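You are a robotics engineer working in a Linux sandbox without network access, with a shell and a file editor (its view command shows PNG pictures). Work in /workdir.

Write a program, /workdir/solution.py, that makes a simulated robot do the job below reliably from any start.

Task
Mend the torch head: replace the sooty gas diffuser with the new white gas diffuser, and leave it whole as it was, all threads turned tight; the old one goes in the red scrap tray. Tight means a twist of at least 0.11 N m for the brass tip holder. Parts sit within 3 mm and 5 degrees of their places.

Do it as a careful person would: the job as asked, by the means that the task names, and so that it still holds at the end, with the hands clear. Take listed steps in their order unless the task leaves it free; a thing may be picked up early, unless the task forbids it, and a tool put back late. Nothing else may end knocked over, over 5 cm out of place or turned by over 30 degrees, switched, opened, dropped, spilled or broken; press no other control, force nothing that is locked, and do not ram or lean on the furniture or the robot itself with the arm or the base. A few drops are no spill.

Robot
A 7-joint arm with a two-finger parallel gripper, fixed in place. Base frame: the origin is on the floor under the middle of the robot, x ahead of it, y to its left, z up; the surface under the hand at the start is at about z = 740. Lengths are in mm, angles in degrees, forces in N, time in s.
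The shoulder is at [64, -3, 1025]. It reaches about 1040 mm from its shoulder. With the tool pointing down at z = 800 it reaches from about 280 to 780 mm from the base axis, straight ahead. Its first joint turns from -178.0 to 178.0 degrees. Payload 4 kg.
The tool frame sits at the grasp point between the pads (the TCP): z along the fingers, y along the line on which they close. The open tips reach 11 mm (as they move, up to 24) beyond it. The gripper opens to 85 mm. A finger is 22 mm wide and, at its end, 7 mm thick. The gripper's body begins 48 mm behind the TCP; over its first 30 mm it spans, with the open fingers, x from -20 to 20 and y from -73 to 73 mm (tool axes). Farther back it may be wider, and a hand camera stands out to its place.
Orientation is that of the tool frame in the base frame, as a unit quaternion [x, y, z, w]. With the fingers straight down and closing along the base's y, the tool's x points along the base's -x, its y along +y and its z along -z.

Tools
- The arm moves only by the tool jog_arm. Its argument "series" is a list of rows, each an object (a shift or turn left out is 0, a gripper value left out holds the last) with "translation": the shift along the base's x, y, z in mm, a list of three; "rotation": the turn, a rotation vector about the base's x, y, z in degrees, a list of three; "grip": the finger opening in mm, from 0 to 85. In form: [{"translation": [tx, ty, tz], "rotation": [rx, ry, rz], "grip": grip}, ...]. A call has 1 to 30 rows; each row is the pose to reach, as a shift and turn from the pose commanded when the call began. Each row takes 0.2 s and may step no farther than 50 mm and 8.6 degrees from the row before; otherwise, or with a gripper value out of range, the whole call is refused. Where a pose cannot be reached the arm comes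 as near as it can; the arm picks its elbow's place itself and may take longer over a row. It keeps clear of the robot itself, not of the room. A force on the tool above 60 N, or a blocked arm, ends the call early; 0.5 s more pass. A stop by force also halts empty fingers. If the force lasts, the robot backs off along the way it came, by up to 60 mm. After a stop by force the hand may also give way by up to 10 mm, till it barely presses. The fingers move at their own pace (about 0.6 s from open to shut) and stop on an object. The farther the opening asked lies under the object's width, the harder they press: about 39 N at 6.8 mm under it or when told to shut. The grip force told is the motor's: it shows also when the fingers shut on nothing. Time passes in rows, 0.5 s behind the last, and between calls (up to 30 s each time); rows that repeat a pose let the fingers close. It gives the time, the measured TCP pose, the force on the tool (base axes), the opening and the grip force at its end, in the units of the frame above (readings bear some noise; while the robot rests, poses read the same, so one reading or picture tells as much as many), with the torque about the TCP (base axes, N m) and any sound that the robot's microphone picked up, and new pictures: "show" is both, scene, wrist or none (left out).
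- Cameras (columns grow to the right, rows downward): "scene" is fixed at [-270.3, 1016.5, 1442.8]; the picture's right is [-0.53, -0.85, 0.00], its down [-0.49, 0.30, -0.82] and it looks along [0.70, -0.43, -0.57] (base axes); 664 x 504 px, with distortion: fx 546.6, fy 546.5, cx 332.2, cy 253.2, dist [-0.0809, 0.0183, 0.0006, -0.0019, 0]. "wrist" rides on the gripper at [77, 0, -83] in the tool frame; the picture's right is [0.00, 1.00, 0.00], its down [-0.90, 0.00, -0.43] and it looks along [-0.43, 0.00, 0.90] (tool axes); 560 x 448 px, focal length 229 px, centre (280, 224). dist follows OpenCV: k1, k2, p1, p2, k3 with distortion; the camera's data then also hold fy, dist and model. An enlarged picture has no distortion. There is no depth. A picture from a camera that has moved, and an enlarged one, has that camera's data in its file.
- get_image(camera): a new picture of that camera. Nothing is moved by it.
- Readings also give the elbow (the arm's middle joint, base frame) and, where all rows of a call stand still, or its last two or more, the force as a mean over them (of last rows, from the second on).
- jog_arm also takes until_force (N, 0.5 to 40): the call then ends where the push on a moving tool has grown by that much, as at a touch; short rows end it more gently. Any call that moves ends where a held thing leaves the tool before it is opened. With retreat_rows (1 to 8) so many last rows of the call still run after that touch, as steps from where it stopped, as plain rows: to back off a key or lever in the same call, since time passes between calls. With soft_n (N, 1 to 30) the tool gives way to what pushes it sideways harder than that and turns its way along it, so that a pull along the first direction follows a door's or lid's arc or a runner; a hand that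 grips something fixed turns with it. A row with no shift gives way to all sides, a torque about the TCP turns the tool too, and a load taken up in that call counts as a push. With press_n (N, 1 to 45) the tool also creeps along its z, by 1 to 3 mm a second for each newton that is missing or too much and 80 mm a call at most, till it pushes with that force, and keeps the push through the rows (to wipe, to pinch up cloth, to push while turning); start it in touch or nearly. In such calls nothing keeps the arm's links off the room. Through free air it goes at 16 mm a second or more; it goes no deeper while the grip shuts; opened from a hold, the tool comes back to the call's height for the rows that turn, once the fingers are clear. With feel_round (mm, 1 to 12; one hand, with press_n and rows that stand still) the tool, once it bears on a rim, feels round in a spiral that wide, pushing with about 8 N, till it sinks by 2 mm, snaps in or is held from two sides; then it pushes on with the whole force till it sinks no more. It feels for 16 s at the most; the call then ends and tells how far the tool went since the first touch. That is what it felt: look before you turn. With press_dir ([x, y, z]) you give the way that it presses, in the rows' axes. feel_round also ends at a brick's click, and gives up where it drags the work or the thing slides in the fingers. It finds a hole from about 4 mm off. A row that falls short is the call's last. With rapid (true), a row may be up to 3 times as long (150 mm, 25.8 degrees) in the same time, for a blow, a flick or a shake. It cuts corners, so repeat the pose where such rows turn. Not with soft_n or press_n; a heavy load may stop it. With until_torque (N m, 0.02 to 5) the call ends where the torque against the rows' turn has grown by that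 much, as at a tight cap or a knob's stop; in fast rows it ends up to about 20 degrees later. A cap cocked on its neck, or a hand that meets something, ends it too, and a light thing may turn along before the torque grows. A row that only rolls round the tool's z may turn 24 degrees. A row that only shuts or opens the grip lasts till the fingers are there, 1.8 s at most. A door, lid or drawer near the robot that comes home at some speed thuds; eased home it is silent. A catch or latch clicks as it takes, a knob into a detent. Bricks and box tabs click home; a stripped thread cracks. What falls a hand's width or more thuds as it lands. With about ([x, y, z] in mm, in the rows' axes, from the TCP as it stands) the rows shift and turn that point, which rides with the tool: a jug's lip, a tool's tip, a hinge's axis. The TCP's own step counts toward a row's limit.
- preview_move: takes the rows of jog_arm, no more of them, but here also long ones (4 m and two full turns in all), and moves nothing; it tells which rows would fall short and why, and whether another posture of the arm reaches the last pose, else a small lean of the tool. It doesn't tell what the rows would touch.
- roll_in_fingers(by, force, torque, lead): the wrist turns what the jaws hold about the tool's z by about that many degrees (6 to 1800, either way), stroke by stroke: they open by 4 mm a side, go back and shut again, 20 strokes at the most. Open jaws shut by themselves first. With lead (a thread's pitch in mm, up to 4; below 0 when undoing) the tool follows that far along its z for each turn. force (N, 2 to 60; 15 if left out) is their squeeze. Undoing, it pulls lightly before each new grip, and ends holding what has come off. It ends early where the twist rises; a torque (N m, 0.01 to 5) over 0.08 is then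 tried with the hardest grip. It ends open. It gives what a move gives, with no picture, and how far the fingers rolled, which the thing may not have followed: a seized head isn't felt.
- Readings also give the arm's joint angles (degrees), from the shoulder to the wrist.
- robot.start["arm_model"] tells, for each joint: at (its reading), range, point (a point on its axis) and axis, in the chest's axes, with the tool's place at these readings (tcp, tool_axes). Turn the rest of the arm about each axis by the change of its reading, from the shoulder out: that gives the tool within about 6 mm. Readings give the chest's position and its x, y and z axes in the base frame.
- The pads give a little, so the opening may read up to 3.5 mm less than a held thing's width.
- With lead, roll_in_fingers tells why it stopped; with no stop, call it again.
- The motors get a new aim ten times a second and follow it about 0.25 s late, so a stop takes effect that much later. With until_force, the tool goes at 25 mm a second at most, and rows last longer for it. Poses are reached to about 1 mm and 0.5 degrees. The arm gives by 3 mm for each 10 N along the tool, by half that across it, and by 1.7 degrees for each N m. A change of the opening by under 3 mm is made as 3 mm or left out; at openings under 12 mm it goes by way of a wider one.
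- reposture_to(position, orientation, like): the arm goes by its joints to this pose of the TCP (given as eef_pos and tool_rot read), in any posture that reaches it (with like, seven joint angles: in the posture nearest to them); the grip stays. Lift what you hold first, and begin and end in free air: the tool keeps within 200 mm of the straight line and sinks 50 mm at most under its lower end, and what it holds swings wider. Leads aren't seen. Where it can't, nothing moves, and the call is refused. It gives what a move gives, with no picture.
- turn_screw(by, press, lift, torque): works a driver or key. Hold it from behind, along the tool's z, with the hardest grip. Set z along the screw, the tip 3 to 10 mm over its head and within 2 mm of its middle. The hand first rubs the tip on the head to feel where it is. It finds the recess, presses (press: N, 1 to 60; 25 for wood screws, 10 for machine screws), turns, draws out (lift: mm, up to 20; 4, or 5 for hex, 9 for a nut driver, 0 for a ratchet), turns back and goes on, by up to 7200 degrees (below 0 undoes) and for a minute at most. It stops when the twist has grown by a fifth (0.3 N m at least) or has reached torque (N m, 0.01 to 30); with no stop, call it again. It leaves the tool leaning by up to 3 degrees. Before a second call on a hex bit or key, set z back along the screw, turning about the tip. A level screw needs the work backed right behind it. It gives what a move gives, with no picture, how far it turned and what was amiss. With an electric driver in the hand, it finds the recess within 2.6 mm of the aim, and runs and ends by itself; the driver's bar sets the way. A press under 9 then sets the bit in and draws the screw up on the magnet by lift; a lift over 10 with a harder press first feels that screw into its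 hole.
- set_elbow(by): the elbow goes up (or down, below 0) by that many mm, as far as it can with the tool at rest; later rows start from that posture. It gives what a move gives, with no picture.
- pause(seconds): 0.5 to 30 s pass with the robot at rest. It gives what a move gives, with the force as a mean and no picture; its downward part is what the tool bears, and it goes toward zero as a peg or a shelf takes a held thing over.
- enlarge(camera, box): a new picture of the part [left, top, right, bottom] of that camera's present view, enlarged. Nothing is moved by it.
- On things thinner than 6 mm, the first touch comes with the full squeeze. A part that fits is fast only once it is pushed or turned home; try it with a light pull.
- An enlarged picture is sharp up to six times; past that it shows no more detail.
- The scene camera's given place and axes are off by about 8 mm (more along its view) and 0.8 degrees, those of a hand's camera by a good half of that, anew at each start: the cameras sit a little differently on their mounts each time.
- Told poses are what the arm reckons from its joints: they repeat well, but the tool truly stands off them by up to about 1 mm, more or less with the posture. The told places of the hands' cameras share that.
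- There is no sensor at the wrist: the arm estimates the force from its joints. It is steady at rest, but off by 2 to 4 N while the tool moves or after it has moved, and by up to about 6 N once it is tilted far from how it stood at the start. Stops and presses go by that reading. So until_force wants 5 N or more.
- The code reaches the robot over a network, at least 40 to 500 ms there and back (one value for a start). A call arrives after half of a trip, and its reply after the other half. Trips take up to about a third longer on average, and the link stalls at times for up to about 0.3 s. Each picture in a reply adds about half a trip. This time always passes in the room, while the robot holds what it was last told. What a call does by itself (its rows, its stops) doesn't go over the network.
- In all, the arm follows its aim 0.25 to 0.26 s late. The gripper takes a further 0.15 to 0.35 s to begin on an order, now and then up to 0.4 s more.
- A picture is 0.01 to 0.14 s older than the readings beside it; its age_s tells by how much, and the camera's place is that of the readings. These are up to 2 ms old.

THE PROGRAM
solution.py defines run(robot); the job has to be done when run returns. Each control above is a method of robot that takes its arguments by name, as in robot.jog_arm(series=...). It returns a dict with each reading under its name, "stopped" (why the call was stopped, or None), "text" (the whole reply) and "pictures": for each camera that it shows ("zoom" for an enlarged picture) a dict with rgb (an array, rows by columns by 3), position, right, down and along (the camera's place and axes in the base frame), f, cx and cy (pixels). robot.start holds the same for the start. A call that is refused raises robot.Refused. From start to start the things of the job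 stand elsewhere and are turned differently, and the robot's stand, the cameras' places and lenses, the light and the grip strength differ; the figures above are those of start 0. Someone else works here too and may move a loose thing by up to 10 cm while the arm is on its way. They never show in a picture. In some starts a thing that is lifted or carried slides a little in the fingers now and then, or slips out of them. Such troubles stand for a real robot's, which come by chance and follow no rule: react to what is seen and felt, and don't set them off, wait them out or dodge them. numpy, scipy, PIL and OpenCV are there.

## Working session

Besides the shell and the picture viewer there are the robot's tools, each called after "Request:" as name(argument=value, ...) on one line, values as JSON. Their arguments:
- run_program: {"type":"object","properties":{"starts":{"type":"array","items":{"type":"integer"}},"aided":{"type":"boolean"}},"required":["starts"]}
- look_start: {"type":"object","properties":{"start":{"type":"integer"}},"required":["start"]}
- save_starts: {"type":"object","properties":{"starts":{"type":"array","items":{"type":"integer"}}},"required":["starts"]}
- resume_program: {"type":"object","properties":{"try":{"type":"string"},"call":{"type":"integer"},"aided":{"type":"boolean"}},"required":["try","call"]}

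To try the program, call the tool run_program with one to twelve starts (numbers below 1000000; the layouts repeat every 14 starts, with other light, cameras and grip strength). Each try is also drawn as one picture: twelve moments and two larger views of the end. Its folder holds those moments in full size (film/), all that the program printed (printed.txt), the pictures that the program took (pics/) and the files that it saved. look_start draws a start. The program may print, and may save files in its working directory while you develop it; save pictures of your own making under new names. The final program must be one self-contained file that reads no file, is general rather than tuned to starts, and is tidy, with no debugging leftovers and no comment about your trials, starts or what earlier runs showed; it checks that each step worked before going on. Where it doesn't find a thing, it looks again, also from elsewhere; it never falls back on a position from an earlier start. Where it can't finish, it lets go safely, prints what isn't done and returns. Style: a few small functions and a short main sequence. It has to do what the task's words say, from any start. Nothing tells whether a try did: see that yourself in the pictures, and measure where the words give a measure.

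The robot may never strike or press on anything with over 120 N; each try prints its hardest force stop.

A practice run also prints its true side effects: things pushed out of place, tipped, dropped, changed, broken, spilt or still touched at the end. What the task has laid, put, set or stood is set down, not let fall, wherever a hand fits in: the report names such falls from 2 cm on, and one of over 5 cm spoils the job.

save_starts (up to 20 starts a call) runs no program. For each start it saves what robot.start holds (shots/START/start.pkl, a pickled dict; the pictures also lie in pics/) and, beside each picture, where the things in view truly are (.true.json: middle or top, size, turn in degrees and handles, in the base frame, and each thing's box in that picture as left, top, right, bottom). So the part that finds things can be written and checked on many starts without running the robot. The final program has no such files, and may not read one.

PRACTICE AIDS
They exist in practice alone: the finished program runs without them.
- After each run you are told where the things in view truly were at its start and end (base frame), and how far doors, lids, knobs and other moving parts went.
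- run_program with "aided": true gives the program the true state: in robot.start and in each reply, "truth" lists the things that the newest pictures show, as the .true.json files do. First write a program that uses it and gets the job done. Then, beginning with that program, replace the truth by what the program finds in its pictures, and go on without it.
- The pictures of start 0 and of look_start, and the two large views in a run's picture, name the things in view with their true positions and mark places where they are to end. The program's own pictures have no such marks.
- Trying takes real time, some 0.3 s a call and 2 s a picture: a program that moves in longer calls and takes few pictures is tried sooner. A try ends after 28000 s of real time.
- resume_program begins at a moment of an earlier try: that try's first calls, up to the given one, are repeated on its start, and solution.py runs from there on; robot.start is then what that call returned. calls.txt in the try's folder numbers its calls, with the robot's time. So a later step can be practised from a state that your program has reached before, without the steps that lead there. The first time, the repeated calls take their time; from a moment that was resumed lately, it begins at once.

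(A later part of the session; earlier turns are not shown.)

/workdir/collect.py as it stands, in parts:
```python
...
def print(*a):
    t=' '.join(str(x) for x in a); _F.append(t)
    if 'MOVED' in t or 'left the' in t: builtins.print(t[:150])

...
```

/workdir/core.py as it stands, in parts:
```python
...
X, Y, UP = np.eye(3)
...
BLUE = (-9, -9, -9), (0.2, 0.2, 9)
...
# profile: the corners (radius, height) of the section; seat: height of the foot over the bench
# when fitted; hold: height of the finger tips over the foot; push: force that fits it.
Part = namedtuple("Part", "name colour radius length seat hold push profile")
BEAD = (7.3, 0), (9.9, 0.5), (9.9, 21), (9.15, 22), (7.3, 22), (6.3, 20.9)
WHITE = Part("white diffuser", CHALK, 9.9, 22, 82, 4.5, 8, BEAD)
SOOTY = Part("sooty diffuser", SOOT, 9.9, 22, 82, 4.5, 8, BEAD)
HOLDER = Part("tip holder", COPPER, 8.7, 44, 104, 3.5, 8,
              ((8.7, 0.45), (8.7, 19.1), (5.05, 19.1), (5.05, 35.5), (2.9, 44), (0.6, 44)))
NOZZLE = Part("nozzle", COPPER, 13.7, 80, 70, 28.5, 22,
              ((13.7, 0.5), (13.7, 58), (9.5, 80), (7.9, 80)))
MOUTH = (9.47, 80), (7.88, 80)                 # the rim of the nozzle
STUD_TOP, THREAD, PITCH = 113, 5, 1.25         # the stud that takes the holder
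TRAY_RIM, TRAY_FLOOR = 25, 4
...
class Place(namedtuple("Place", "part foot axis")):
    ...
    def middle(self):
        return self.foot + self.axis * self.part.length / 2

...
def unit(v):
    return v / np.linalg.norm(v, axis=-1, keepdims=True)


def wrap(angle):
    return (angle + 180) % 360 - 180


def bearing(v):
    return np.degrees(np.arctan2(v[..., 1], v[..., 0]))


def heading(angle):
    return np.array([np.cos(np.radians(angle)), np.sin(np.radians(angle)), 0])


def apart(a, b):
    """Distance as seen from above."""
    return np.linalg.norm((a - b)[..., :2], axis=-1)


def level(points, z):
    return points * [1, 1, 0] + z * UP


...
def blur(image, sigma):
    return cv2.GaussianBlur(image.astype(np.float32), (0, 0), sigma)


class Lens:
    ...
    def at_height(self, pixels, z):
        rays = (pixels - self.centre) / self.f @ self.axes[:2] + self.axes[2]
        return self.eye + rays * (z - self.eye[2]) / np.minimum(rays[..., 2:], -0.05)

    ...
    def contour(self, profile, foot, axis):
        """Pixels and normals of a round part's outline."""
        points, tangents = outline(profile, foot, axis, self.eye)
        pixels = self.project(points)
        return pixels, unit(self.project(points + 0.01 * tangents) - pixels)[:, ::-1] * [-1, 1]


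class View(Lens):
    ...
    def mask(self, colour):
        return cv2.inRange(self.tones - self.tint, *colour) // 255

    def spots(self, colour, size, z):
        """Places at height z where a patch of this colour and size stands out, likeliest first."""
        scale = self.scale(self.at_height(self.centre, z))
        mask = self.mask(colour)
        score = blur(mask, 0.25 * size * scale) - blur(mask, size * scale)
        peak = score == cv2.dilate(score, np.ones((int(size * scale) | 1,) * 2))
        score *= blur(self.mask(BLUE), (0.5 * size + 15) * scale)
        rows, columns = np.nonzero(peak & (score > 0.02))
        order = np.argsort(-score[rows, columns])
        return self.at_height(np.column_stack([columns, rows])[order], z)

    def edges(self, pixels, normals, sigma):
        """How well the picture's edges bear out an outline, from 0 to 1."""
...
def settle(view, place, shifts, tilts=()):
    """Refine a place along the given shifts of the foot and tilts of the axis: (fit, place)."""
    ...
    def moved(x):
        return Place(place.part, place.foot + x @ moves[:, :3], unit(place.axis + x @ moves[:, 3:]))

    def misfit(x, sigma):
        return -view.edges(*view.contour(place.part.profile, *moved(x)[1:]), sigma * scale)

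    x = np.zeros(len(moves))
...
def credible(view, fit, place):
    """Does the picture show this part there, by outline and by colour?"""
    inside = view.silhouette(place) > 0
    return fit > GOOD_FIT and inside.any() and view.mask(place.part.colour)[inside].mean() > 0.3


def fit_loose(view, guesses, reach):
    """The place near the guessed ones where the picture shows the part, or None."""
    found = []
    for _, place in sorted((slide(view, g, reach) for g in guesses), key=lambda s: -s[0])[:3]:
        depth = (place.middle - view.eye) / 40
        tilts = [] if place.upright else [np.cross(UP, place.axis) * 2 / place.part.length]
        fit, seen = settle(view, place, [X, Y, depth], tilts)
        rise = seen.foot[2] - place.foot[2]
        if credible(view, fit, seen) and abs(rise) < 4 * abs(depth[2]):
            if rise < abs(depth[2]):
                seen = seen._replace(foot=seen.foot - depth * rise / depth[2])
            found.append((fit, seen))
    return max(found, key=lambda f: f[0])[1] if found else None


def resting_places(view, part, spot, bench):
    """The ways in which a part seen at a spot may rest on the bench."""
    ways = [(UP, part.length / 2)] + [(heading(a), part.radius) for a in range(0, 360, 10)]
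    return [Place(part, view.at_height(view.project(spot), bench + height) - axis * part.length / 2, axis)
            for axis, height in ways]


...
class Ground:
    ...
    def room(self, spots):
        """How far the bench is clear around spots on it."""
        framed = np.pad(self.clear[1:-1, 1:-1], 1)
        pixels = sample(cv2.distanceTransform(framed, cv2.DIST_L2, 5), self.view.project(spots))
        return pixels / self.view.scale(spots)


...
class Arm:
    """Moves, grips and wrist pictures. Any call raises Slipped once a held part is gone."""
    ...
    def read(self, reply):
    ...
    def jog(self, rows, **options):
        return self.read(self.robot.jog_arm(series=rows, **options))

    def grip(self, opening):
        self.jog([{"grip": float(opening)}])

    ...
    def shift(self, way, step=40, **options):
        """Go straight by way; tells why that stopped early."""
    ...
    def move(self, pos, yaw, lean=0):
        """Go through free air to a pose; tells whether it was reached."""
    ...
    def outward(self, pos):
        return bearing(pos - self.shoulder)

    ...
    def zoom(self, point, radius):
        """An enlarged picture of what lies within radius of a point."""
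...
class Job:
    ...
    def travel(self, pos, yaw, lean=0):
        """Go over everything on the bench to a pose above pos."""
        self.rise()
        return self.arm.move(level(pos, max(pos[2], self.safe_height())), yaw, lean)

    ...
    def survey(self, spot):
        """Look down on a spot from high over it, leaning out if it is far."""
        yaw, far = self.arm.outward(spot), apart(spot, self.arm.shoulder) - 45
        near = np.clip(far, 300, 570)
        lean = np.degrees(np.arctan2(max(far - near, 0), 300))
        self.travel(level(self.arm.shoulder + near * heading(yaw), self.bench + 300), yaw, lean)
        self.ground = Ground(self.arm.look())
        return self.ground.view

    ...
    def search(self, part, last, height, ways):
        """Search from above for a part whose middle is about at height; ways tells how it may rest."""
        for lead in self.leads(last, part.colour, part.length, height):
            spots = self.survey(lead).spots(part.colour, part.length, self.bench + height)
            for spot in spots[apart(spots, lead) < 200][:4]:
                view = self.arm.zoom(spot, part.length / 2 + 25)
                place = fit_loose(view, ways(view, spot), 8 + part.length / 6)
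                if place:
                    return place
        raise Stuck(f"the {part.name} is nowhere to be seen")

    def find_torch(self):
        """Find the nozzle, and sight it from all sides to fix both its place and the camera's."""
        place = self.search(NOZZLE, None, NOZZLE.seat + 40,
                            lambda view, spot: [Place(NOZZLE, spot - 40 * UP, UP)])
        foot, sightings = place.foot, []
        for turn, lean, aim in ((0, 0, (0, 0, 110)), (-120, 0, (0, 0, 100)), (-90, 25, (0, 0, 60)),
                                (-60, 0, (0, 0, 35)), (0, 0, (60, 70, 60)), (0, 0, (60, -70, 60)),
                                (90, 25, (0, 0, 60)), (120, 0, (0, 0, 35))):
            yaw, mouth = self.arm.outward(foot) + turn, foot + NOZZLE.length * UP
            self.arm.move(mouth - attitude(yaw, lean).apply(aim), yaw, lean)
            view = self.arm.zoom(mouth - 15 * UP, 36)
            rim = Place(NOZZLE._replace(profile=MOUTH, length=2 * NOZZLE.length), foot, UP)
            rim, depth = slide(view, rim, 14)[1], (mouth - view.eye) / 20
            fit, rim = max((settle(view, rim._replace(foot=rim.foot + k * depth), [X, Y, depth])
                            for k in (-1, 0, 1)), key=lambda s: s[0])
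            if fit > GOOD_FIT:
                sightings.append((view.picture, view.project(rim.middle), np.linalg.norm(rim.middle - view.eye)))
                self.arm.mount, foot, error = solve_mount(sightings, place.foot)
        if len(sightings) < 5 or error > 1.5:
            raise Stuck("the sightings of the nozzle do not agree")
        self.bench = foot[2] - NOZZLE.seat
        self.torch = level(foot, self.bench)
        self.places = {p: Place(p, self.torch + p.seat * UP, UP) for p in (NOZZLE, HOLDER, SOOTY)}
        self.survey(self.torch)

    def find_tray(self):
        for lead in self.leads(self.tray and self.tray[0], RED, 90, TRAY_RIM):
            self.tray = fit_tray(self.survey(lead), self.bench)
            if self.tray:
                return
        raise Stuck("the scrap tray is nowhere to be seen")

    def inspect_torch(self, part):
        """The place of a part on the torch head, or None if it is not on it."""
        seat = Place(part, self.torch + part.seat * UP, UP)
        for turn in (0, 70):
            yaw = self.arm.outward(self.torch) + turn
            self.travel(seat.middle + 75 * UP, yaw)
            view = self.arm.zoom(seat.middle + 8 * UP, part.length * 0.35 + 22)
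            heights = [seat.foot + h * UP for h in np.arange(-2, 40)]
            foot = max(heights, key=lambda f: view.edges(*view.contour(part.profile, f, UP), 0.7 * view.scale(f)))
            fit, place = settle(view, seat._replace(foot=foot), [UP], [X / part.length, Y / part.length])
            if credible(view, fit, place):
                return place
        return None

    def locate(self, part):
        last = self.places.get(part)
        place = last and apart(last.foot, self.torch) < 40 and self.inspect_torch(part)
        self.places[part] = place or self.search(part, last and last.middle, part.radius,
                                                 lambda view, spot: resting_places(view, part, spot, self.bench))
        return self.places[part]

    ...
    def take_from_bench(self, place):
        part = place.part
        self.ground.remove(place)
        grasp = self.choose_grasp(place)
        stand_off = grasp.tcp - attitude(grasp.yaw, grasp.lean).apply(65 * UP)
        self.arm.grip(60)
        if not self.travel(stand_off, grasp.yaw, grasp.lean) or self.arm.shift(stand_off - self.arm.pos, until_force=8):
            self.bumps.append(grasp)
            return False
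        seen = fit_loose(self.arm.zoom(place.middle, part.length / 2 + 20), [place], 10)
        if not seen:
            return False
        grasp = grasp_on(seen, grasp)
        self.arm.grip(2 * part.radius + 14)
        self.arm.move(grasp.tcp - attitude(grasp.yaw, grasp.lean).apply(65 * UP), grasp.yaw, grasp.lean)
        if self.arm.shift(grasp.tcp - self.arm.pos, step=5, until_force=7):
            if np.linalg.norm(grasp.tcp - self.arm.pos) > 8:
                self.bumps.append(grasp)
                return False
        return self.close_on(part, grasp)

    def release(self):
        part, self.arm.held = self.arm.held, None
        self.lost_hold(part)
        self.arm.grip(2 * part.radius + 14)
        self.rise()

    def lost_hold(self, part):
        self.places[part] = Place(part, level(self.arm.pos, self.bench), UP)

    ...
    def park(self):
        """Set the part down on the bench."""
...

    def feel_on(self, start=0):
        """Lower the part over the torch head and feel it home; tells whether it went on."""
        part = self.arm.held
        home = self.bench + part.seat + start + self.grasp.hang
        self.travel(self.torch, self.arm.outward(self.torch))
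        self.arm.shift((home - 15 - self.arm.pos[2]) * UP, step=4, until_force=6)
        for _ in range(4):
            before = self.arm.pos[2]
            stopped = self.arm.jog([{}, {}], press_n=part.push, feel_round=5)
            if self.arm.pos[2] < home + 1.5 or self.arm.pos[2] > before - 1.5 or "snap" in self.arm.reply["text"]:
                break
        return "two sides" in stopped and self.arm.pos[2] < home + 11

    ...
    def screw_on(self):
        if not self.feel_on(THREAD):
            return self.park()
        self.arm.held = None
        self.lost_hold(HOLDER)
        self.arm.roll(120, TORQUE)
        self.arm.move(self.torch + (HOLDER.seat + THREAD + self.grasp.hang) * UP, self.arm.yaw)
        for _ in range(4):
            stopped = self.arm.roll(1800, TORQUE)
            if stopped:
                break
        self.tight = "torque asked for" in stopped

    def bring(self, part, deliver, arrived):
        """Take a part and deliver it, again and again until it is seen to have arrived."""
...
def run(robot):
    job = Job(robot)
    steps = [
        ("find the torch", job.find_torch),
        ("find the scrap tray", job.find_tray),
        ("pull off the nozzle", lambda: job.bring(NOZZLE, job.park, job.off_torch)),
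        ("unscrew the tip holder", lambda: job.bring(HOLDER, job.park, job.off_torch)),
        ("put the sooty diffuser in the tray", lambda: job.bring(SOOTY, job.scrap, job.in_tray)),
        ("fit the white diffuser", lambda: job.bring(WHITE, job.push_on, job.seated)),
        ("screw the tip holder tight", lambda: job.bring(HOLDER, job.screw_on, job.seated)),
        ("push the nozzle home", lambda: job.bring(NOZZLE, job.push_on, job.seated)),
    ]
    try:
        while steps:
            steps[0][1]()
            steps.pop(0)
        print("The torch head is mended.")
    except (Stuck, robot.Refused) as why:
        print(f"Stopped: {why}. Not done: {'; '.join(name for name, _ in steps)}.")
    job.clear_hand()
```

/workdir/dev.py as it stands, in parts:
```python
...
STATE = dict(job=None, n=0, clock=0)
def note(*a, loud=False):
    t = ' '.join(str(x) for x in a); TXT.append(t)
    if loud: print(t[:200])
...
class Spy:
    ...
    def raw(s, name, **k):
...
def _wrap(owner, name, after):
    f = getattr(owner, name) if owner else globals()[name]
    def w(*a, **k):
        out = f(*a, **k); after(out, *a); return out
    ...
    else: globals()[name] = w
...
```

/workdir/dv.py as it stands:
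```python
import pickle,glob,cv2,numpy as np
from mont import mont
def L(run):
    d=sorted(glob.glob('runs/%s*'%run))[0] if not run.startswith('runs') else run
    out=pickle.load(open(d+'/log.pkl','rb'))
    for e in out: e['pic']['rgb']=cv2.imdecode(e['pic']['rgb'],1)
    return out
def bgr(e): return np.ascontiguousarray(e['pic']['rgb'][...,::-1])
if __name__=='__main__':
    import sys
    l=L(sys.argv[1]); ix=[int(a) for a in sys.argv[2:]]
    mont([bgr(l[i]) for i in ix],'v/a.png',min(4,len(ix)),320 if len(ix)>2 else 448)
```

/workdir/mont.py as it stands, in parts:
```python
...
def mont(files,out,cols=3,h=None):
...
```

View /workdir/v/a.png

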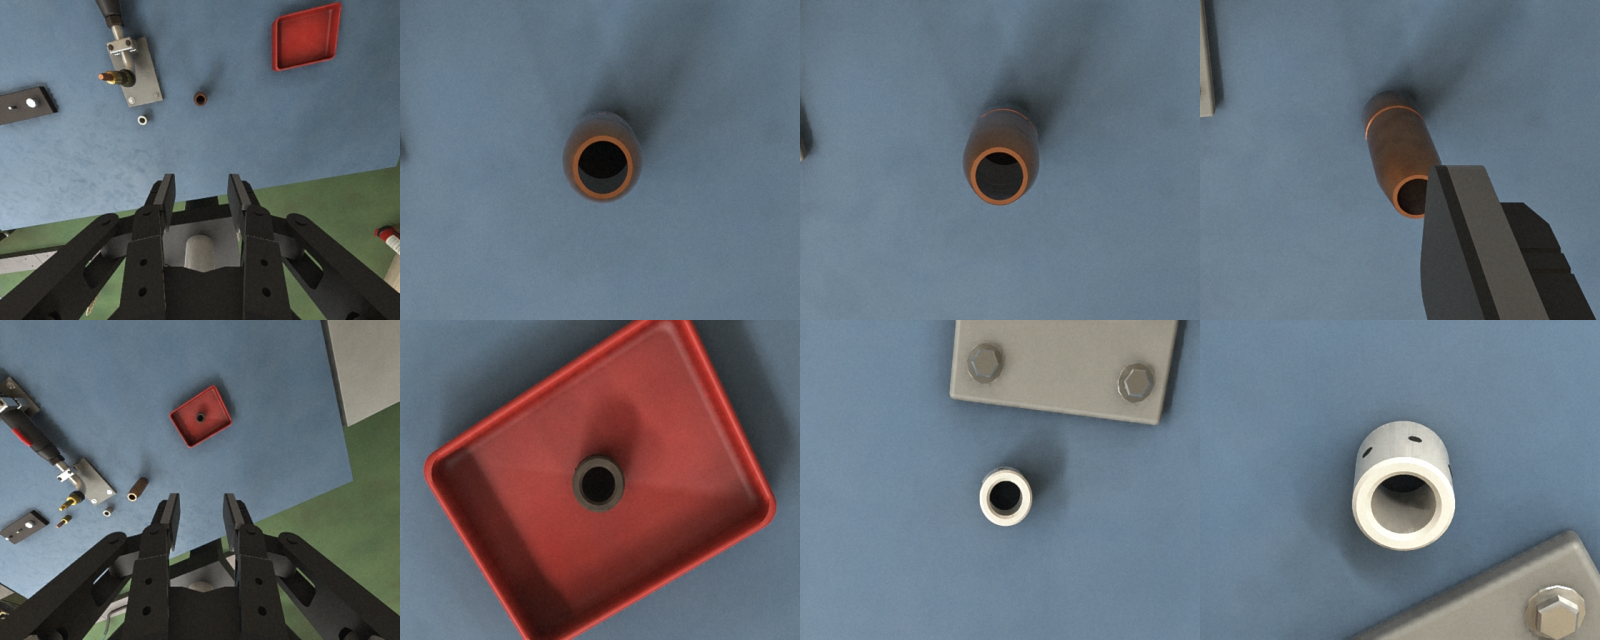

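```bash
cd /workdir && python3 - <<'E'
s=open('core.py').read()
def rep(a,b,n=1):
    global s
    assert s.count(a)>=1,a
    s=s.replace(a,b)
rep('''    def spots(self, colour, size, z):
        """Places at height z where a patch of this colour and size stands out, likeliest first."""''',
'''    def spots(self, colour, size, z, near=None):
        """Places at height z where a patch of this colour and size stands out, likeliest first."""''')
rep('''        score *= blur(self.mask(BLUE), (0.5 * size + 15) * scale)
        rows, columns = np.nonzero(peak & (score > 0.02))
        order = np.argsort(-score[rows, columns])
        return self.at_height(np.column_stack([columns, rows])[order], z)
''','''        peak &= score > 0.03
        score = (score * (0.1 + blur(self.mask(BLUE), (0.5 * size + 15) * scale)))[peak]
        spots = self.at_height(np.argwhere(peak)[:, ::-1], z)
        if near is not None:
            score = score / (1 + (apart(spots, near) / 70) ** 2)
        return spots[np.argsort(-score)]
''')
rep('''        return -view.edges(*view.contour(place.part.profile, *moved(x)[1:]), sigma * scale)
''','''        return 0.002 * x @ x - view.edges(*view.contour(place.part.profile, *moved(x)[1:]), sigma * scale)
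''')
rep("[inside].mean() > 0.3","[inside].mean() > 0.15")
a=s.index('def fit_loose'); b=s.index('def resting_places')
s=s[:a]+'''def fit_loose(view, guesses, reach):
    """The place near the guessed ones, or a little higher, where the picture shows the part; or None."""
    found = []
    for _, place in sorted((slide(view, g, reach) for g in guesses), key=lambda s: -s[0])[:3]:
        nearer = 4 * unit(view.eye - place.middle)
        tilts = [] if place.upright else [np.cross(UP, place.axis) * 2 / place.part.length]
        fit, seen = settle(view, place, [X, Y, nearer], tilts)
        rise = seen.foot[2] - place.foot[2]
        if credible(view, fit, seen) and rise > -12:
            found.append((fit, seen._replace(foot=seen.foot - (rise < 3) * rise * nearer / nearer[2])))
    return max(found, key=lambda f: f[0])[1] if found else None


'''+s[b:]
rep("apart(spot, self.arm.shoulder) - 45","apart(spot, self.arm.shoulder) - 15")
rep(".spots(part.colour, part.length, self.bench + height)\n            for spot in spots[apart(spots, lead) < 200][:4]",
    ".spots(part.colour, part.length, self.bench + height, lead)\n            for spot in spots[apart(spots, lead) < 220][:4]")
rep("for p in (NOZZLE, HOLDER, SOOTY)}\n        self.survey(self.torch)\n","for p in (NOZZLE, HOLDER, SOOTY)}\n")
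rep('''    def inspect_torch(self, part):''','''    def find_all(self):
        self.find_torch()
        self.find_tray()
        self.locate(WHITE)
        self.survey(self.torch)

    def inspect_torch(self, part):''')
rep('''        ("find the torch", job.find_torch),
        ("find the scrap tray", job.find_tray),
''','''        ("find the torch, the tray and the white diffuser", job.find_all),
''')
rep('''        seen = fit_loose(self.arm.zoom(place.middle, part.length / 2 + 20), [place], 10)
''','''        resting = place._replace(foot=level(place.foot, self.bench + (not place.upright) * part.radius))
        seen = fit_loose(self.arm.zoom(place.middle, part.length / 2 + 20), [resting], 10)
''')
a=s.index('    def feel_on'); b=s.index('        self.arm.held = None\n        self.lost_hold(HOLDER)')
s=s[:a]+'''    def caught(self):
        """Does the torch head keep the held part from moving sideways?"""
        before = self.arm.pos
        stopped = self.arm.shift(self.arm.rot.apply(5 * Y), step=1, until_force=6)
        self.arm.shift(before - self.arm.pos)
        return bool(stopped)

    def feel_on(self):
        """Lower the part over the torch head, feeling for the way if it snags; tells whether it went on."""
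        part = self.arm.held
        due = self.bench + part.seat + part.proud + self.grasp.hang
        self.travel(self.torch, self.arm.outward(self.torch))
        self.arm.shift((due - 15 - self.arm.pos[2]) * UP, step=4, until_force=6)
        for _ in range(4):
            if self.arm.pos[2] < due + 11 and self.caught():
                return True
            self.arm.jog([{}, {}], press_n=8, feel_round=5)
        return False

    def slip_on(self):
        if not self.feel_on():
            return self.park()
        self.release()

    def push_on(self):
        if not self.feel_on():
            return self.park()
        self.arm.jog([{}] * 8, press_n=22, soft_n=3)
        self.arm.shift(3 * UP)
        self.arm.move(level(self.torch, self.arm.pos[2]), self.arm.yaw)
        self.release()

    def screw_on(self):
        if not self.feel_on():
            return self.park()
'''+s[b:]
rep("(HOLDER.seat + THREAD + self.grasp.hang)","(HOLDER.seat + HOLDER.proud + self.grasp.hang)")
rep("seat hold push profile","seat proud hold profile")
rep("""# when fitted; hold: height of the finger tips over the foot; push: force that fits it.""",
"""# when fitted; proud: how far it stands over that before it is pushed or screwed home;
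# hold: height of the finger tips over the foot.""")
rep("82, 4.5, 8, BEAD","82, 0, 4.5, BEAD"); rep("104, 3.5, 8,","104, 5, 3.5,"); rep("70, 28.5, 22,","70, 6, 28.5,")
rep("STUD_TOP, THREAD, PITCH = 113, 5, 1.25         #","STUD_TOP, PITCH = 113, 1.25                    #")
rep("job.bring(WHITE, job.push_on","job.bring(WHITE, job.slip_on")
open('core.py','w').write(s)
E
cat > drops.py <<'E'

# ---- staged drops, to exercise the recovery code
LOUD = False
RNG = {}
DROPPED = {}
def inject(spy, name, k, r):
    job = STATE['job']
    if job is None or not job.arm.held or name != 'jog_arm' or r['gripper_width'] < 5: return None
    who = [f.name for f in traceback.extract_stack()]
    if 'rise' not in who or 'inject' in who[:-1]: return None
    part = job.arm.held
    if 'rng' not in RNG: RNG['rng'] = np.random.default_rng(int(abs(np.sum(spy.start['pictures']['scene']['position'])) * 100) + SEED)
    rng = RNG['rng']
    if job.grasp.next_lean or job.grasp.lean: return None
    stage = (part.name, 'park' if 'park' in who else 'other')
    if stage in DROPPED or rng.random() > SHARE: DROPPED.setdefault(stage, 0); return None
    DROPPED[stage] = 1
    arm = Arm(spy.robot); arm.read(r); held = part
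    if MODE == 'lay':      # lay it down somewhere near, at any heading
        for _ in range(200):
            p = level(arm.pos, job.bench) + rng.uniform(-130, 130, 3) * [1, 1, 0]
            if job.ground.room(p[None])[0] > 25 and 380 < apart(p, arm.shoulder) < 620 and apart(p, job.torch) > 70: break
        yaw = arm.outward(p) + rng.uniform(-150, 150)
        arm.move(level(p, arm.pos[2] + 20), yaw)
        count = 6; rows = [dict(translation=[0, 0, -8.0 * (i + 1)], rotation=(heading(yaw + 90) * 7.5 * (i + 1)).tolist()) for i in range(count)]
        arm.jog(rows + rows[-1:])
        arm.grip(50); arm.grip(0)
        rows = [dict(translation=[0, 0, 8.0 * (i + 1)], rotation=(-heading(yaw + 90) * 7.5 * (i + 1)).tolist()) for i in range(count)]
        arm.jog(rows + rows[-1:])
    else:                  # let it go where it is, a little to one side
        if rng.random() < 0.6 and 'park' not in who: arm.move(level(job.torch, arm.pos[2]), arm.yaw)
        arm.shift(heading(rng.uniform(0, 360)) * rng.uniform(1, 9)); arm.grip(50); arm.grip(0)
    note('  DROP', part.name, arm.pos, loud=False)
    return spy.raw('pause', seconds=0.5)
_wrap(Job, 'choose_grasp', lambda o, j, p: (not p.upright or o.lean) and print('  %d' % STATE['n'], p.part.name[:5], p.middle.round().astype(int), 'top %.0f' % wrap(bearing(p.axis) - j.arm.outward(p.foot)), [round(float(x)) for x in (wrap(o.yaw - j.arm.outward(o.tcp)), *o[2:5])]))
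E
(cat core.py dev.py drops.py; echo "MODE='lay'; SHARE=1; SEED=0") > solution.py
```

```text
(no output)
```

Request:
run_program(starts=[2,5], aided=true)

```text
start 2: the program ran to its end; ended at 75 s after 42 calls; force stops 0; side effects: none; picture: runs/020_start2/film.png
truly, at the start (base frame, mm): white gas diffuser middle [628.0, 78.0, 751.0], turned 138.0 degrees; copper gas nozzle middle [535.0, -125.0, 850.0], turned 0.0 degrees; red scrap tray top [535.0, -455.0, 743.0], turned -90.0 degrees; peg block middle [535.0, 155.0, 753.0], turned 90.0 degrees
truly, at the end (base frame, mm): white gas diffuser middle [628.0, 78.0, 751.0], turned 138.0 degrees; brass tip holder middle [535.0, -125.0, 866.0], turned 0.0 degrees; copper gas nozzle middle [445.0, -168.0, 754.0], turned -28.0 degrees; sooty gas diffuser middle [535.0, -125.0, 833.0], turned 0.0 degrees; red scrap tray top [535.0, -455.0, 743.0], turned -90.0 degrees; red scrap tray middle [535.0, -455.0, 752.0], turned -90.0 degrees
Stopped: the arm was stopped: stopped in row 9: the held thing left the tool; the commanded pose is now the measured one. Not done: pull off the nozzle; unscrew the tip holder; put the sooty diffuser in the tray; fit the white diffuser; screw the tip holder tight; push the nozzle home.
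  SLIP at call 40 [414.3, -220.4, 1067.5] 0.0
calls 41 pics 20 cpu 5

start 5: the program ran to its end; ended at 1091 s after 409 calls; force stops 0; side effects: none; picture: runs/020_start5/film.png
truly, at the start (base frame, mm): white gas diffuser middle [165.0, 713.0, 751.0], turned -148.0 degrees; copper gas nozzle middle [467.0, 502.0, 850.0], turned 45.0 degrees; red scrap tray top [700.0, 269.0, 743.0], turned -45.0 degrees
truly, at the end (base frame, mm): white gas diffuser middle [326.0, 503.0, 751.0], turned -75.0 degrees; brass tip holder middle [419.0, 431.0, 749.0], turned 8.0 degrees; copper gas nozzle middle [83.0, 557.0, 754.0], turned 75.0 degrees; sooty gas diffuser middle [696.0, 274.0, 755.0], turned 21.0 degrees; red scrap tray top [700.0, 269.0, 743.0], turned -45.0 degrees; peg block middle [269.0, 700.0, 753.0], turned 135.0 degrees
  SLIP at call 40 [376.9, 498.4, 981.2] 0.0
  SLIP at call 70 [425.2, 390.3, 920.2] 0.0
  SLIP at call 83 [494.9, 372.6, 921.3] 0.0
  87 sooty [484 383 750] top -78 [-75, -35, 55, 0]
  127 white [163 712 751] top -82 [-7, 20, 20, 0]
  SLIP at call 169 [299.5, 463.4, 920.1] 0.0
  173 white [292 469 750] top 67 [64, -35, 55, 0]
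   feel_on False
  SLIP at call 217 [332.5, 439.3, 916.8] 0.0
   feel_on False
   feel_on False
   feel_on False
   feel_on False
   feel_on False
Stopped: the white diffuser would not go where it belongs. Not done: fit the white diffuser; screw the tip holder tight; push the nozzle home.
calls 384 pics 76 cpu 27
```

```bash
cd /workdir; grep -v 'cred False' runs/020_start5/log.txt | cut -c1-250 | awk '/^ 82 /,/^216 /' | sed 's/; the commanded.*//' | grep -v 'get_image\|enlarge\|loose\|grip 1'
```

```text
 82  275.3 scrap/travel/rise/shift 3 [466.4, 501.4, 901.5] yaw 51 lean 0 F [-0.4, -1.0, -0.3] w 19.6 J [50, 53, -3, 49, 3, 77, -1] 
  DROP sooty diffuser [494.8 372.7 921.7]
 83  286.2 travel/rise/shift 0 [494.9, 372.6, 921.3] yaw -33 lean -0 F [-0.9, 0.0, 1.8] w 0.0 J [49, 42, 16, 69, -12, 70, -66] 
  SLIP at call 83 [494.9, 372.6, 921.3] 0.0
 84  289.8 <module> 0 [494.9, 372.6, 921.4] yaw -33 lean -0 F [-1.0, -0.1, 1.8] w 0.0 J [49, 42, 16, 69, -12, 70, -66] 
 85  292.7 search/survey/travel/move 11 [482.8, 362.2, 1041.1] yaw 41 lean 0 F [-1.1, -0.1, 0.8] w 0.0 J [40, 35, -1, 58, 1, 86, 0] 
     cred True fit 0.58 col 0.55 sooty diffuser [484.2 382.9 750.8] ax [ 0.82 -0.57  0.  ] err [-1.8  0.9  0.8] tilt 90
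     cred True fit 0.58 col 0.55 sooty diffuser [484.2 382.9 750.9] ax [ 0.82 -0.57  0.  ] err [-1.8  0.9  0.9] tilt 90
     cred True fit 0.46 col 0.56 sooty diffuser [483.9 382.9 750.4] ax [-0.82  0.57  0.  ] err [-2.1  0.9  0.4] tilt 90
  LOCATE 87 sooty diffuser [484.1 382.8 750.3] ax [ 0.82 -0.57  0.  ] err [-1.9  0.8  0.3] tilt 90
   tray (array([694.18170166, 272.96008301, 744.36441389]), 134.68933486938477)
   grasp [497. 374. 768.] [-35, -35, 55, 0, 27]
 89  298.0 take_from_bench/travel/move 12 [528.3, 352.6, 896.7] yaw -35 lean -35 F [-1.5, 0.1, 0.0] w 59.9 J [24, 59, 4, 47, -32, 95, -52] 
 90  301.6 take_from_bench/shift 2 [527.2, 352.7, 822.3] yaw -35 lean -35 F [-2.2, 0.5, -0.7] w 59.9 J [24, 64, 4, 51, -32, 87, -48] 
     cred True fit 0.56 col 0.79 sooty diffuser [485.8 382.5 749.5] ax [ 0.82 -0.57  0.  ] err [-0.2  0.5 -0.5] tilt 90
 93  304.2 take_from_bench/move 2 [530.3, 351.9, 821.9] yaw -35 lean -35 F [-2.8, 0.6, -0.4] w 33.9 J [23, 64, 4, 50, -32, 88, -48] 
 94  307.4 take_from_bench/shift 13 [499.3, 372.2, 768.4] yaw -35 lean -35 F [-2.5, 1.8, 0.3] w 33.9 J [26, 66, 3, 58, -33, 78, -46] 
 96  310.1 take_from_bench/close_on/shift 4 [499.5, 372.4, 780.2] yaw -35 lean -35 F [-1.9, 0.6, -0.3] w 19.3 J [26, 65, 3, 58, -32, 79, -46] 
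   spot [500. 352. 767.] 60
 97  312.2 park/travel/rise/shift 7 [499.8, 372.3, 901.3] yaw -35 lean -35 F [-0.8, 1.1, 1.6] w 19.3 J [26, 56, 3, 54, -32, 90, -53] 
 98  316.5 park/travel/move 18 [499.6, 352.5, 899.9] yaw 60 lean 55 F [-0.4, 4.3, 4.6] w 19.3 J [4, 37, -26, 126, 37, -30, 1] 
 99  321.6 park/lower/shift 3 [499.4, 352.4, 787.1] yaw 60 lean 55 F [-0.6, 3.4, 5.5] w 19.3 J [10, 55, -17, 126, 31, -46, 14] 
100  324.3 park/lower/shift 14 [499.9, 353.3, 767.5] yaw 60 lean 55 F [-2.6, 2.5, 3.4] w 19.3 J [11, 58, -16, 125, 30, -49, 16] ['stopped in row 10: the force on the tool changed by as much as was asked
102  327.5 park/release/rise/shift 7 [499.9, 352.2, 897.1] yaw 60 lean 55 F [-0.3, 4.0, 4.5] w 33.9 J [4, 38, -26, 126, 36, -31, 3] 
103  330.4 search/survey/travel/move 9 [487.6, 343.9, 1041.1] yaw 39 lean 0 F [-0.2, -0.2, 1.7] w 33.9 J [29, 36, -20, 60, 11, 87, -7] 
     cred True fit 0.61 col 0.42 sooty diffuser [507.3 370.3 750.1] ax [0. 0. 1.] err [-1.7  0.3 -0.9] tilt 0
  LOCATE 105 sooty diffuser [507.4 370.3 751.4] ax [0. 0. 1.] err [-1.6  0.3  0.4] tilt 0
   tray (array([695.04425049, 272.37295532, 744.36441389]), 134.8657569885254)
   grasp [507. 370. 768.] [45, 0, 0, 0, 28]
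107  334.6 take_from_bench/travel/move 5 [507.1, 370.7, 897.1] yaw 45 lean 0 F [-2.0, 0.2, 0.7] w 59.9 J [30, 46, -19, 68, 15, 68, -5] 
108  337.7 take_from_bench/shift 2 [507.5, 370.7, 833.6] yaw 45 lean 0 F [-1.1, -0.6, 1.2] w 59.9 J [30, 50, -18, 73, 16, 60, -6] 
     cred True fit 0.65 col 0.72 sooty diffuser [507.8 368.8 750. ] ax [0. 0. 1.] err [-1.2 -1.2 -1. ] tilt 0
111  340.5 take_from_bench/move 2 [508.8, 368.9, 833.3] yaw 45 lean -0 F [-0.8, 0.2, 0.3] w 33.9 J [30, 50, -18, 72, 16, 60, -6] 
112  343.9 take_from_bench/shift 13 [508.0, 368.9, 768.7] yaw 45 lean -0 F [0.1, 1.5, 1.1] w 33.9 J [31, 55, -17, 75, 17, 53, -6] 
114  346.5 take_from_bench/close_on/shift 4 [508.0, 369.1, 781.0] yaw 45 lean -0 F [0.5, 0.1, -0.2] w 19.6 J [31, 54, -17, 75, 17, 54, -6] 
115  348.6 scrap/travel/rise/shift 7 [508.0, 369.3, 901.1] yaw 45 lean -0 F [-1.7, -0.3, 0.5] w 19.6 J [29, 45, -20, 68, 15, 69, -5] 
116  350.7 scrap/travel/move 7 [695.1, 271.7, 901.0] yaw 45 lean 0 F [-0.7, 0.0, 1.0] w 19.6 J [20, 64, -18, 27, 16, 90, 17] 
   tray (array([700.33349609, 268.76504517, 744.36441389]), 134.9468231201172)
118  355.8 scrap/lower/shift 3 [694.7, 272.3, 792.5] yaw 45 lean -0 F [-1.2, 1.2, 2.9] w 19.6 J [18, 68, -17, 38, 16, 75, 16] 
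119  358.5 scrap/lower/shift 14 [695.0, 272.6, 773.0] yaw 45 lean 0 F [-0.4, 0.4, 3.2] w 19.6 J [18, 70, -16, 39, 16, 73, 16] ['stopped in row 10: the force on the tool changed by as much as was asked
121  361.8 scrap/release/rise/shift 7 [694.8, 272.5, 896.3] yaw 45 lean 0 F [-0.5, -0.4, -0.2] w 33.9 J [20, 64, -16, 28, 15, 89, 18] 
122  363.9 search/survey/travel/move 6 [583.4, 224.8, 1040.8] yaw 23 lean 19 F [0.1, 2.2, 2.6] w 33.9 J [10, 24, -20, 81, 11, 57, -8] 
     cred True fit 0.54 col 0.60 sooty diffuser [695.6 274.8 751.2] ax [0. 0. 1.] err [-0.4  0.8 -3.8] tilt 0
  LOCATE 124 sooty diffuser [695.6 274.8 751.4] ax [0. 0. 1.] err [-0.4  0.8 -3.6] tilt 0
   tray (array([699.38739014, 268.60534668, 744.36441389]), 134.5999755859375)
125  368.4 search/survey/travel/move 15 [142.5, 563.8, 1040.6] yaw 82 lean 24 F [-0.3, 1.5, 0.5] w 33.9 J [56, 24, -38, 87, 23, 50, -18] 
     cred True fit 0.71 col 0.54 white diffuser [163.6 713.2 748.4] ax [0. 0. 1.] err [-1.4  0.2 -2.6] tilt 0
  LOCATE 127 white diffuser [163.5 712.3 751.4] ax [0. 0. 1.] err [-1.5 -0.7  0.4] tilt 0
   grasp [162. 707. 771.] [75, 20, 20, 0, 30]
129  372.6 take_from_bench/travel/move 6 [156.9, 686.2, 897.1] yaw 75 lean 20 F [-1.2, 0.0, 1.2] w 59.9 J [70, 49, -28, 68, 32, 50, -28] 
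130  375.9 take_from_bench/shift 2 [156.0, 685.3, 831.7] yaw 75 lean 20 F [-0.3, 1.2, 0.7] w 59.9 J [71, 53, -25, 72, 35, 42, -31] 
     cred True fit 0.71 col 0.58 white diffuser [165.4 712.1 748.9] ax [0. 0. 1.] err [ 0.4 -0.9 -2.1] tilt 0
133  378.4 take_from_bench/move 2 [158.5, 686.1, 832.1] yaw 75 lean 20 F [-0.4, 0.1, 0.4] w 33.9 J [71, 53, -25, 71, 35, 42, -31] 
134  381.8 take_from_bench/shift 14 [164.1, 707.5, 770.1] yaw 75 lean 20 F [-1.7, 0.7, 2.1] w 33.9 J [72, 61, -23, 67, 36, 39, -31] 
136  384.6 take_from_bench/close_on/shift 4 [163.9, 707.7, 782.8] yaw 75 lean 20 F [-0.4, 0.0, -0.1] w 18.8 J [72, 59, -23, 68, 36, 39, -31] 
   spot [324. 508. 771.] 60
137  386.8 park/travel/rise/shift 7 [163.9, 707.4, 903.3] yaw 75 lean 20 F [0.0, 2.4, 1.2] w 18.8 J [70, 52, -28, 61, 32, 54, -26] 
138  389.0 park/travel/move 8 [324.2, 507.4, 903.9] yaw 60 lean 20 F [-1.9, 1.1, 3.1] w 18.8 J [46, 34, -26, 96, 28, 36, -26] 
139  394.2 park/lower/shift 3 [323.5, 507.2, 790.3] yaw 60 lean 20 F [-0.1, 1.9, 3.5] w 18.8 J [52, 44, -16, 102, 37, 19, -36] 
140  396.8 park/lower/shift 14 [324.0, 508.5, 770.3] yaw 60 lean 20 F [0.3, 0.9, 4.4] w 18.8 J [54, 46, -13, 102, 38, 16, -37] ['stopped in row 10: the force on the tool changed by as much as was asked
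142  400.1 park/release/rise/shift 7 [323.9, 507.8, 897.7] yaw 60 lean 20 F [-1.3, 1.1, 4.3] w 33.9 J [46, 34, -26, 96, 29, 35, -27] 
143  401.8 search/survey/travel/move 5 [317.0, 494.5, 1039.8] yaw 63 lean -0 F [-1.2, 0.1, 1.8] w 33.9 J [56, 36, -13, 58, 8, 87, -5] 
     cred True fit 0.70 col 0.57 white diffuser [323.9 512.  751.4] ax [0. 0. 1.] err [-2.1 -1.   0.4] tilt 0
  LOCATE 145 white diffuser [323.9 512.  751.4] ax [0. 0. 1.] err [-2.1 -1.   0.4] tilt 0
   grasp [324. 512. 768.] [60, 0, 0, 0, 28]
147  405.5 take_from_bench/travel/move 5 [324.1, 512.7, 897.0] yaw 60 lean -0 F [0.7, 0.5, 0.7] w 59.9 J [56, 44, -12, 69, 9, 68, -8] 
148  408.7 take_from_bench/shift 2 [324.2, 511.8, 834.3] yaw 60 lean -0 F [0.1, -0.1, 2.7] w 59.9 J [57, 48, -11, 74, 10, 59, -10] 
     cred True fit 0.69 col 0.57 white diffuser [325.2 511.6 750. ] ax [0. 0. 1.] err [-0.8 -1.4 -1. ] tilt 0
151  411.4 take_from_bench/move 2 [325.5, 512.3, 833.0] yaw 60 lean -0 F [0.2, 0.9, 3.4] w 33.9 J [56, 48, -12, 74, 10, 59, -9] 
152  414.7 take_from_bench/shift 13 [325.3, 511.9, 768.0] yaw 60 lean -0 F [-1.8, 2.6, 2.7] w 33.9 J [57, 54, -11, 76, 11, 51, -10] 
155  419.5 survey/travel/rise/shift 7 [325.4, 511.8, 897.4] yaw 60 lean 0 F [-2.6, -0.7, 1.3] w 33.9 J [56, 44, -12, 70, 9, 67, -8] 
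156  421.2 search/survey/travel/move 5 [317.0, 498.4, 1040.4] yaw 63 lean -0 F [-0.8, -0.6, 2.0] w 33.9 J [57, 37, -14, 56, 8, 88, -5] 
     cred True fit 0.69 col 0.49 white diffuser [311.7 562.2 752.1] ax [0. 0. 1.] err [-2.3 -0.8  1.1] tilt 0
  LOCATE 158 white diffuser [311.6 562.2 751.4] ax [0. 0. 1.] err [-2.4 -0.8  0.4] tilt 0
   grasp [312. 562. 768.] [45, 0, 0, 0, 28]
160  425.3 take_from_bench/travel/move 5 [311.3, 562.4, 897.0] yaw 45 lean -0 F [-0.6, -1.3, 0.5] w 59.9 J [62, 49, -9, 58, 7, 73, -25] 
161  428.4 take_from_bench/shift 2 [311.3, 562.4, 833.7] yaw 45 lean -0 F [-2.5, -0.3, 1.2] w 59.9 J [62, 53, -8, 63, 7, 64, -25] 
     cred True fit 0.69 col 0.40 white diffuser [312.7 561.5 749.9] ax [0. 0. 1.] err [-1.3 -1.5 -1.1] tilt 0
164  431.0 take_from_bench/move 2 [313.4, 561.9, 833.2] yaw 45 lean 0 F [-2.9, -0.3, 1.7] w 33.9 J [62, 53, -8, 63, 7, 64, -25] 
165  434.2 take_from_bench/shift 13 [313.7, 561.4, 768.1] yaw 45 lean 0 F [-2.1, 1.1, 2.5] w 33.9 J [62, 58, -8, 66, 8, 57, -26] 
167  436.8 take_from_bench/close_on/shift 4 [313.8, 562.1, 781.8] yaw 45 lean 0 F [-0.7, 1.6, 0.5] w 19.6 J [62, 57, -8, 66, 8, 58, -26] 
168  438.6 feel_on/travel/rise/shift 6 [313.5, 562.0, 900.9] yaw 45 lean 0 F [0.0, 1.1, 0.3] w 19.6 J [62, 49, -8, 58, 7, 73, -25] 
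  DROP white diffuser [299.4 463.4 920.3]
169  449.9 travel/rise/shift 0 [299.5, 463.4, 920.1] yaw -49 lean 0 F [-0.9, -0.8, 2.9] w 0.0 J [71, 35, 14, 82, -8, 64, -104] 
  SLIP at call 169 [299.5, 463.4, 920.1] 0.0
170  453.5 <module> 0 [299.5, 463.4, 920.2] yaw -49 lean 0 F [-0.9, -0.8, 2.9] w 0.0 J [71, 35, 14, 82, -8, 64, -104] 
171  457.3 search/survey/travel/move 16 [292.5, 450.4, 1040.9] yaw 63 lean 0 F [-1.8, 0.6, 1.4] w 0.0 J [55, 28, -13, 71, 6, 81, -5] 
     cred True fit 0.61 col 0.88 white diffuser [293.2 469.9 756.6] ax [ 0.66 -0.75  0.  ] err [-0.8  0.9  6.6] tilt 90
     cred True fit 0.62 col 0.89 white diffuser [292.5 469.6 752. ] ax [-0.64  0.77  0.  ] err [-1.5  0.6  2. ] tilt 90
     cred True fit 0.60 col 0.88 white diffuser [293.3 469.9 757.3] ax [ 0.66 -0.75  0.  ] err [-0.7  0.9  7.3] tilt 90
  LOCATE 173 white diffuser [292.3 469.4 750.3] ax [-0.64  0.77  0.  ] err [-1.7  0.4  0.3] tilt 90
   grasp [282. 482. 768.] [130, -35, 55, 0, 27]
175  462.5 take_from_bench/travel/move 11 [258.0, 510.2, 897.6] yaw 130 lean -35 F [0.6, 1.1, 2.8] w 60.5 J [77, 59, -15, 50, 36, 100, 39] 
176  466.2 take_from_bench/shift 2 [258.6, 510.2, 821.4] yaw 130 lean -35 F [2.4, 0.0, 1.5] w 60.5 J [77, 64, -14, 54, 36, 92, 35] 
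     cred True fit 0.67 col 0.60 white diffuser [294.7 467.1 748.9] ax [-0.65  0.76  0.  ] err [ 0.7 -1.9 -1.1] tilt 90
179  468.8 take_from_bench/move 2 [259.7, 510.0, 821.6] yaw 130 lean -35 F [2.1, -0.2, 1.0] w 34.4 J [77, 64, -14, 54, 36, 92, 35] 
180  472.0 take_from_bench/shift 13 [282.9, 480.0, 768.2] yaw 130 lean -35 F [0.5, -1.2, 2.1] w 34.4 J [74, 65, -14, 63, 38, 83, 32] 
182  474.7 take_from_bench/close_on/shift 4 [282.8, 480.8, 780.2] yaw 130 lean -35 F [1.9, -1.5, 1.7] w 19.6 J [74, 64, -14, 63, 37, 84, 33] 
   spot [283. 481. 767.] 80
183  476.9 park/travel/rise/shift 7 [282.9, 480.6, 900.6] yaw 130 lean -35 F [1.2, -0.8, 2.6] w 19.3 J [74, 54, -15, 59, 36, 95, 39] 
184  480.7 park/travel/move 15 [282.4, 481.1, 900.8] yaw 80 lean 55 F [-1.2, 1.6, 2.9] w 19.3 J [19, 42, -47, 134, -1, -35, 37] 
185  485.8 park/lower/shift 3 [282.1, 480.8, 786.7] yaw 80 lean 55 F [0.2, 4.4, 4.2] w 19.3 J [25, 63, -37, 134, 7, -54, 42] 
186  488.3 park/lower/shift 14 [282.6, 481.2, 768.1] yaw 80 lean 55 F [-0.3, 3.7, 5.8] w 19.3 J [25, 66, -36, 133, 8, -56, 44] ['stopped in row 9: the force on the tool changed by as much as was asked
188  491.3 park/release/rise/shift 7 [282.6, 480.4, 897.4] yaw 80 lean 55 F [-0.5, 1.8, 3.2] w 33.9 J [20, 42, -45, 135, 1, -36, 36] 
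189  494.5 search/survey/travel/move 9 [276.6, 467.7, 1040.7] yaw 65 lean -0 F [-2.4, -1.9, 1.5] w 33.9 J [70, 29, 9, 69, -5, 82, 4] 
     cred True fit 0.70 col 0.54 white diffuser [284.5 502.  752.5] ax [0. 0. 1.] err [-1.5 -0.   1.5] tilt 180
  LOCATE 191 white diffuser [284.5 501.9 751.4] ax [0. 0. 1.] err [-1.5 -0.1  0.4] tilt 180
   grasp [284. 502. 768.] [60, 0, 0, 0, 28]
193  498.4 take_from_bench/travel/move 5 [284.0, 502.1, 897.4] yaw 60 lean -0 F [-0.5, -0.7, 3.0] w 59.9 J [71, 40, 8, 77, -6, 64, -2] 
194  501.6 take_from_bench/shift 2 [284.4, 501.7, 833.6] yaw 60 lean 0 F [0.1, 0.7, 1.7] w 59.9 J [70, 44, 8, 81, -6, 55, -1] 
     cred True fit 0.69 col 0.50 white diffuser [285.4 500.8 749.9] ax [0. 0. 1.] err [-0.6 -1.2 -1.1] tilt 180
197  504.6 take_from_bench/move 2 [285.8, 501.3, 832.9] yaw 60 lean -0 F [1.0, -0.6, 2.4] w 33.9 J [70, 44, 7, 81, -6, 55, -1] 
198  507.8 take_from_bench/shift 13 [286.2, 501.8, 768.5] yaw 60 lean -0 F [0.1, -0.5, 0.5] w 33.9 J [70, 50, 7, 84, -8, 47, 0] 
200  510.4 take_from_bench/close_on/shift 4 [286.0, 501.6, 781.3] yaw 60 lean -0 F [-0.7, 1.2, 0.5] w 19.3 J [70, 49, 8, 83, -8, 48, 0] 
201  512.5 feel_on/travel/rise/shift 7 [285.8, 501.5, 900.8] yaw 60 lean -0 F [-0.7, -0.4, 0.3] w 19.3 J [70, 40, 8, 77, -6, 64, -1] 
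202  514.4 feel_on/travel/move 6 [467.2, 501.5, 901.7] yaw 51 lean 0 F [-1.6, -0.1, 0.9] w 19.3 J [55, 54, 11, 49, -9, 79, 4] 
203  518.2 slip_on/feel_on/shift 17 [466.6, 501.4, 850.2] yaw 51 lean 0 F [-2.2, -0.7, 1.3] w 19.3 J [55, 56, 10, 53, -9, 72, 5] ['stopped in row 16: the force on the tool changed by as much as was asked
204  520.0 feel_on/caught/shift 6 [467.4, 501.1, 850.4] yaw 51 lean 0 F [-5.8, 3.1, 1.0] w 19.3 J [54, 56, 10, 53, -9, 72, 5] 
205  520.9 feel_on/caught/shift 1 [467.4, 501.1, 850.4] yaw 51 lean -0 F [-4.7, 3.4, 0.8] w 19.3 J [55, 56, 10, 53, -9, 71, 5] 
206  538.1 slip_on/feel_on 2 [467.4, 502.7, 849.9] yaw 51 lean -2 F [-10.5, -12.3, 10.3] w 19.3 J [54, 58, 9, 50, -8, 75, 4] ['the tool went since the first touch: [0.1, 1.7, -0.2]']
207  539.9 feel_on/caught/shift 6 [467.6, 502.6, 849.9] yaw 51 lean -1 F [-14.8, -10.2, 10.8] w 19.3 J [54, 58, 9, 50, -8, 75, 4] 
208  540.7 feel_on/caught/shift 1 [467.6, 502.6, 849.9] yaw 51 lean -1 F [-14.6, -10.3, 10.8] w 19.3 J [54, 58, 9, 50, -8, 75, 4] 
209  557.5 slip_on/feel_on 2 [465.9, 501.7, 849.7] yaw 51 lean 2 F [4.2, -9.1, 9.4] w 19.3 J [55, 54, 9, 56, -6, 68, 4] ['the tool went since the first touch: [-1.8, -1.0, -0.1]']
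210  559.3 feel_on/caught/shift 6 [466.1, 501.7, 849.6] yaw 51 lean 1 F [0.8, -6.5, 9.2] w 19.3 J [55, 54, 8, 56, -7, 68, 4] 
211  560.1 feel_on/caught/shift 1 [466.1, 501.7, 849.6] yaw 51 lean 1 F [0.9, -6.4, 9.2] w 19.3 J [55, 54, 8, 56, -7, 68, 4] 
212  566.4 slip_on/feel_on 2 [466.1, 500.3, 850.0] yaw 52 lean 3 F [-0.7, -0.1, 1.8] w 19.3 J [54, 53, 8, 58, -7, 66, 5] ['the tool went since the first touch: [-0.1, -1.3, -0.1]', 'stopped in row 2: it sank and bears again, or is held from two sides
213  568.2 feel_on/caught/shift 6 [466.7, 500.3, 849.9] yaw 52 lean 3 F [-4.9, 3.3, 1.8] w 19.3 J [54, 54, 8, 58, -7, 66, 5] 
214  569.0 feel_on/caught/shift 1 [466.7, 500.3, 849.9] yaw 52 lean 3 F [-2.9, 5.0, 1.1] w 19.3 J [54, 53, 8, 59, -7, 66, 5] 
215  586.2 slip_on/feel_on 2 [465.7, 501.2, 849.7] yaw 52 lean 2 F [1.6, 0.9, 6.3] w 18.8 J [54, 54, 7, 58, -6, 67, 4] ['the tool went since the first touch: [-0.8, 1.0, 0.0]']
   feel_on False
   spot [326. 501. 768.] 60
216  587.6 park/travel/rise/shift 3 [462.6, 500.8, 897.1] yaw 52 lean 2 F [1.2, -1.4, 1.2] w 18.8 J [54, 51, 7, 54, -5, 73, 4] 
```

```bash
cd /workdir && grep -n 'enlarge' runs/020_start5/log.txt | grep -E '^[0-9]+:( 91|131|149|177|195|173) ' ; python3 - <<'E'
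from dv import *
l=L('020_start5')
ix=[i for i,e in enumerate(l) if e['n'] in(91,131,149,173,177,195)]
print(ix)
mont([bgr(l[i]) for i in ix],'v/a.png',3,448)
E
grep -h 'commanded pose now lies' runs/00*/printed.txt | head -2 | cut -c1-400
```

```text
163: 91 take_from_bench/zoom enlarge pic 39
228:131 take_from_bench/zoom enlarge pic 48
255:149 take_from_bench/zoom enlarge pic 51
291:173 locate/search/zoom enlarge pic 56
301:177 take_from_bench/zoom enlarge pic 57
328:195 take_from_bench/zoom enlarge pic 60
[39, 48, 51, 56, 57, 60]
go t 30.2 p [469.4, -260.0, 792.0] q [0.706, 0.708, 0.002, -0.001] F [-0.7, -0.4, 1.0] T [0.26, -0.01, -0.01] w 27.5 40.4 stop stopped in row 5: the force on the tool changed by as much as was asked; the commanded pose now lies on the row's line, as far along as the tool got
     ['joint angles: [-60.3, 52.1, -47.1, 96.2, 46.0, 53.0, 85.0]', "joints allow a turn about the tool's z of: [350.0, -110.0]", "stopped in row 5: the force on the tool changed by as much as was asked; the commanded pose now lies on the row's line, as far along as the tool got"]
```

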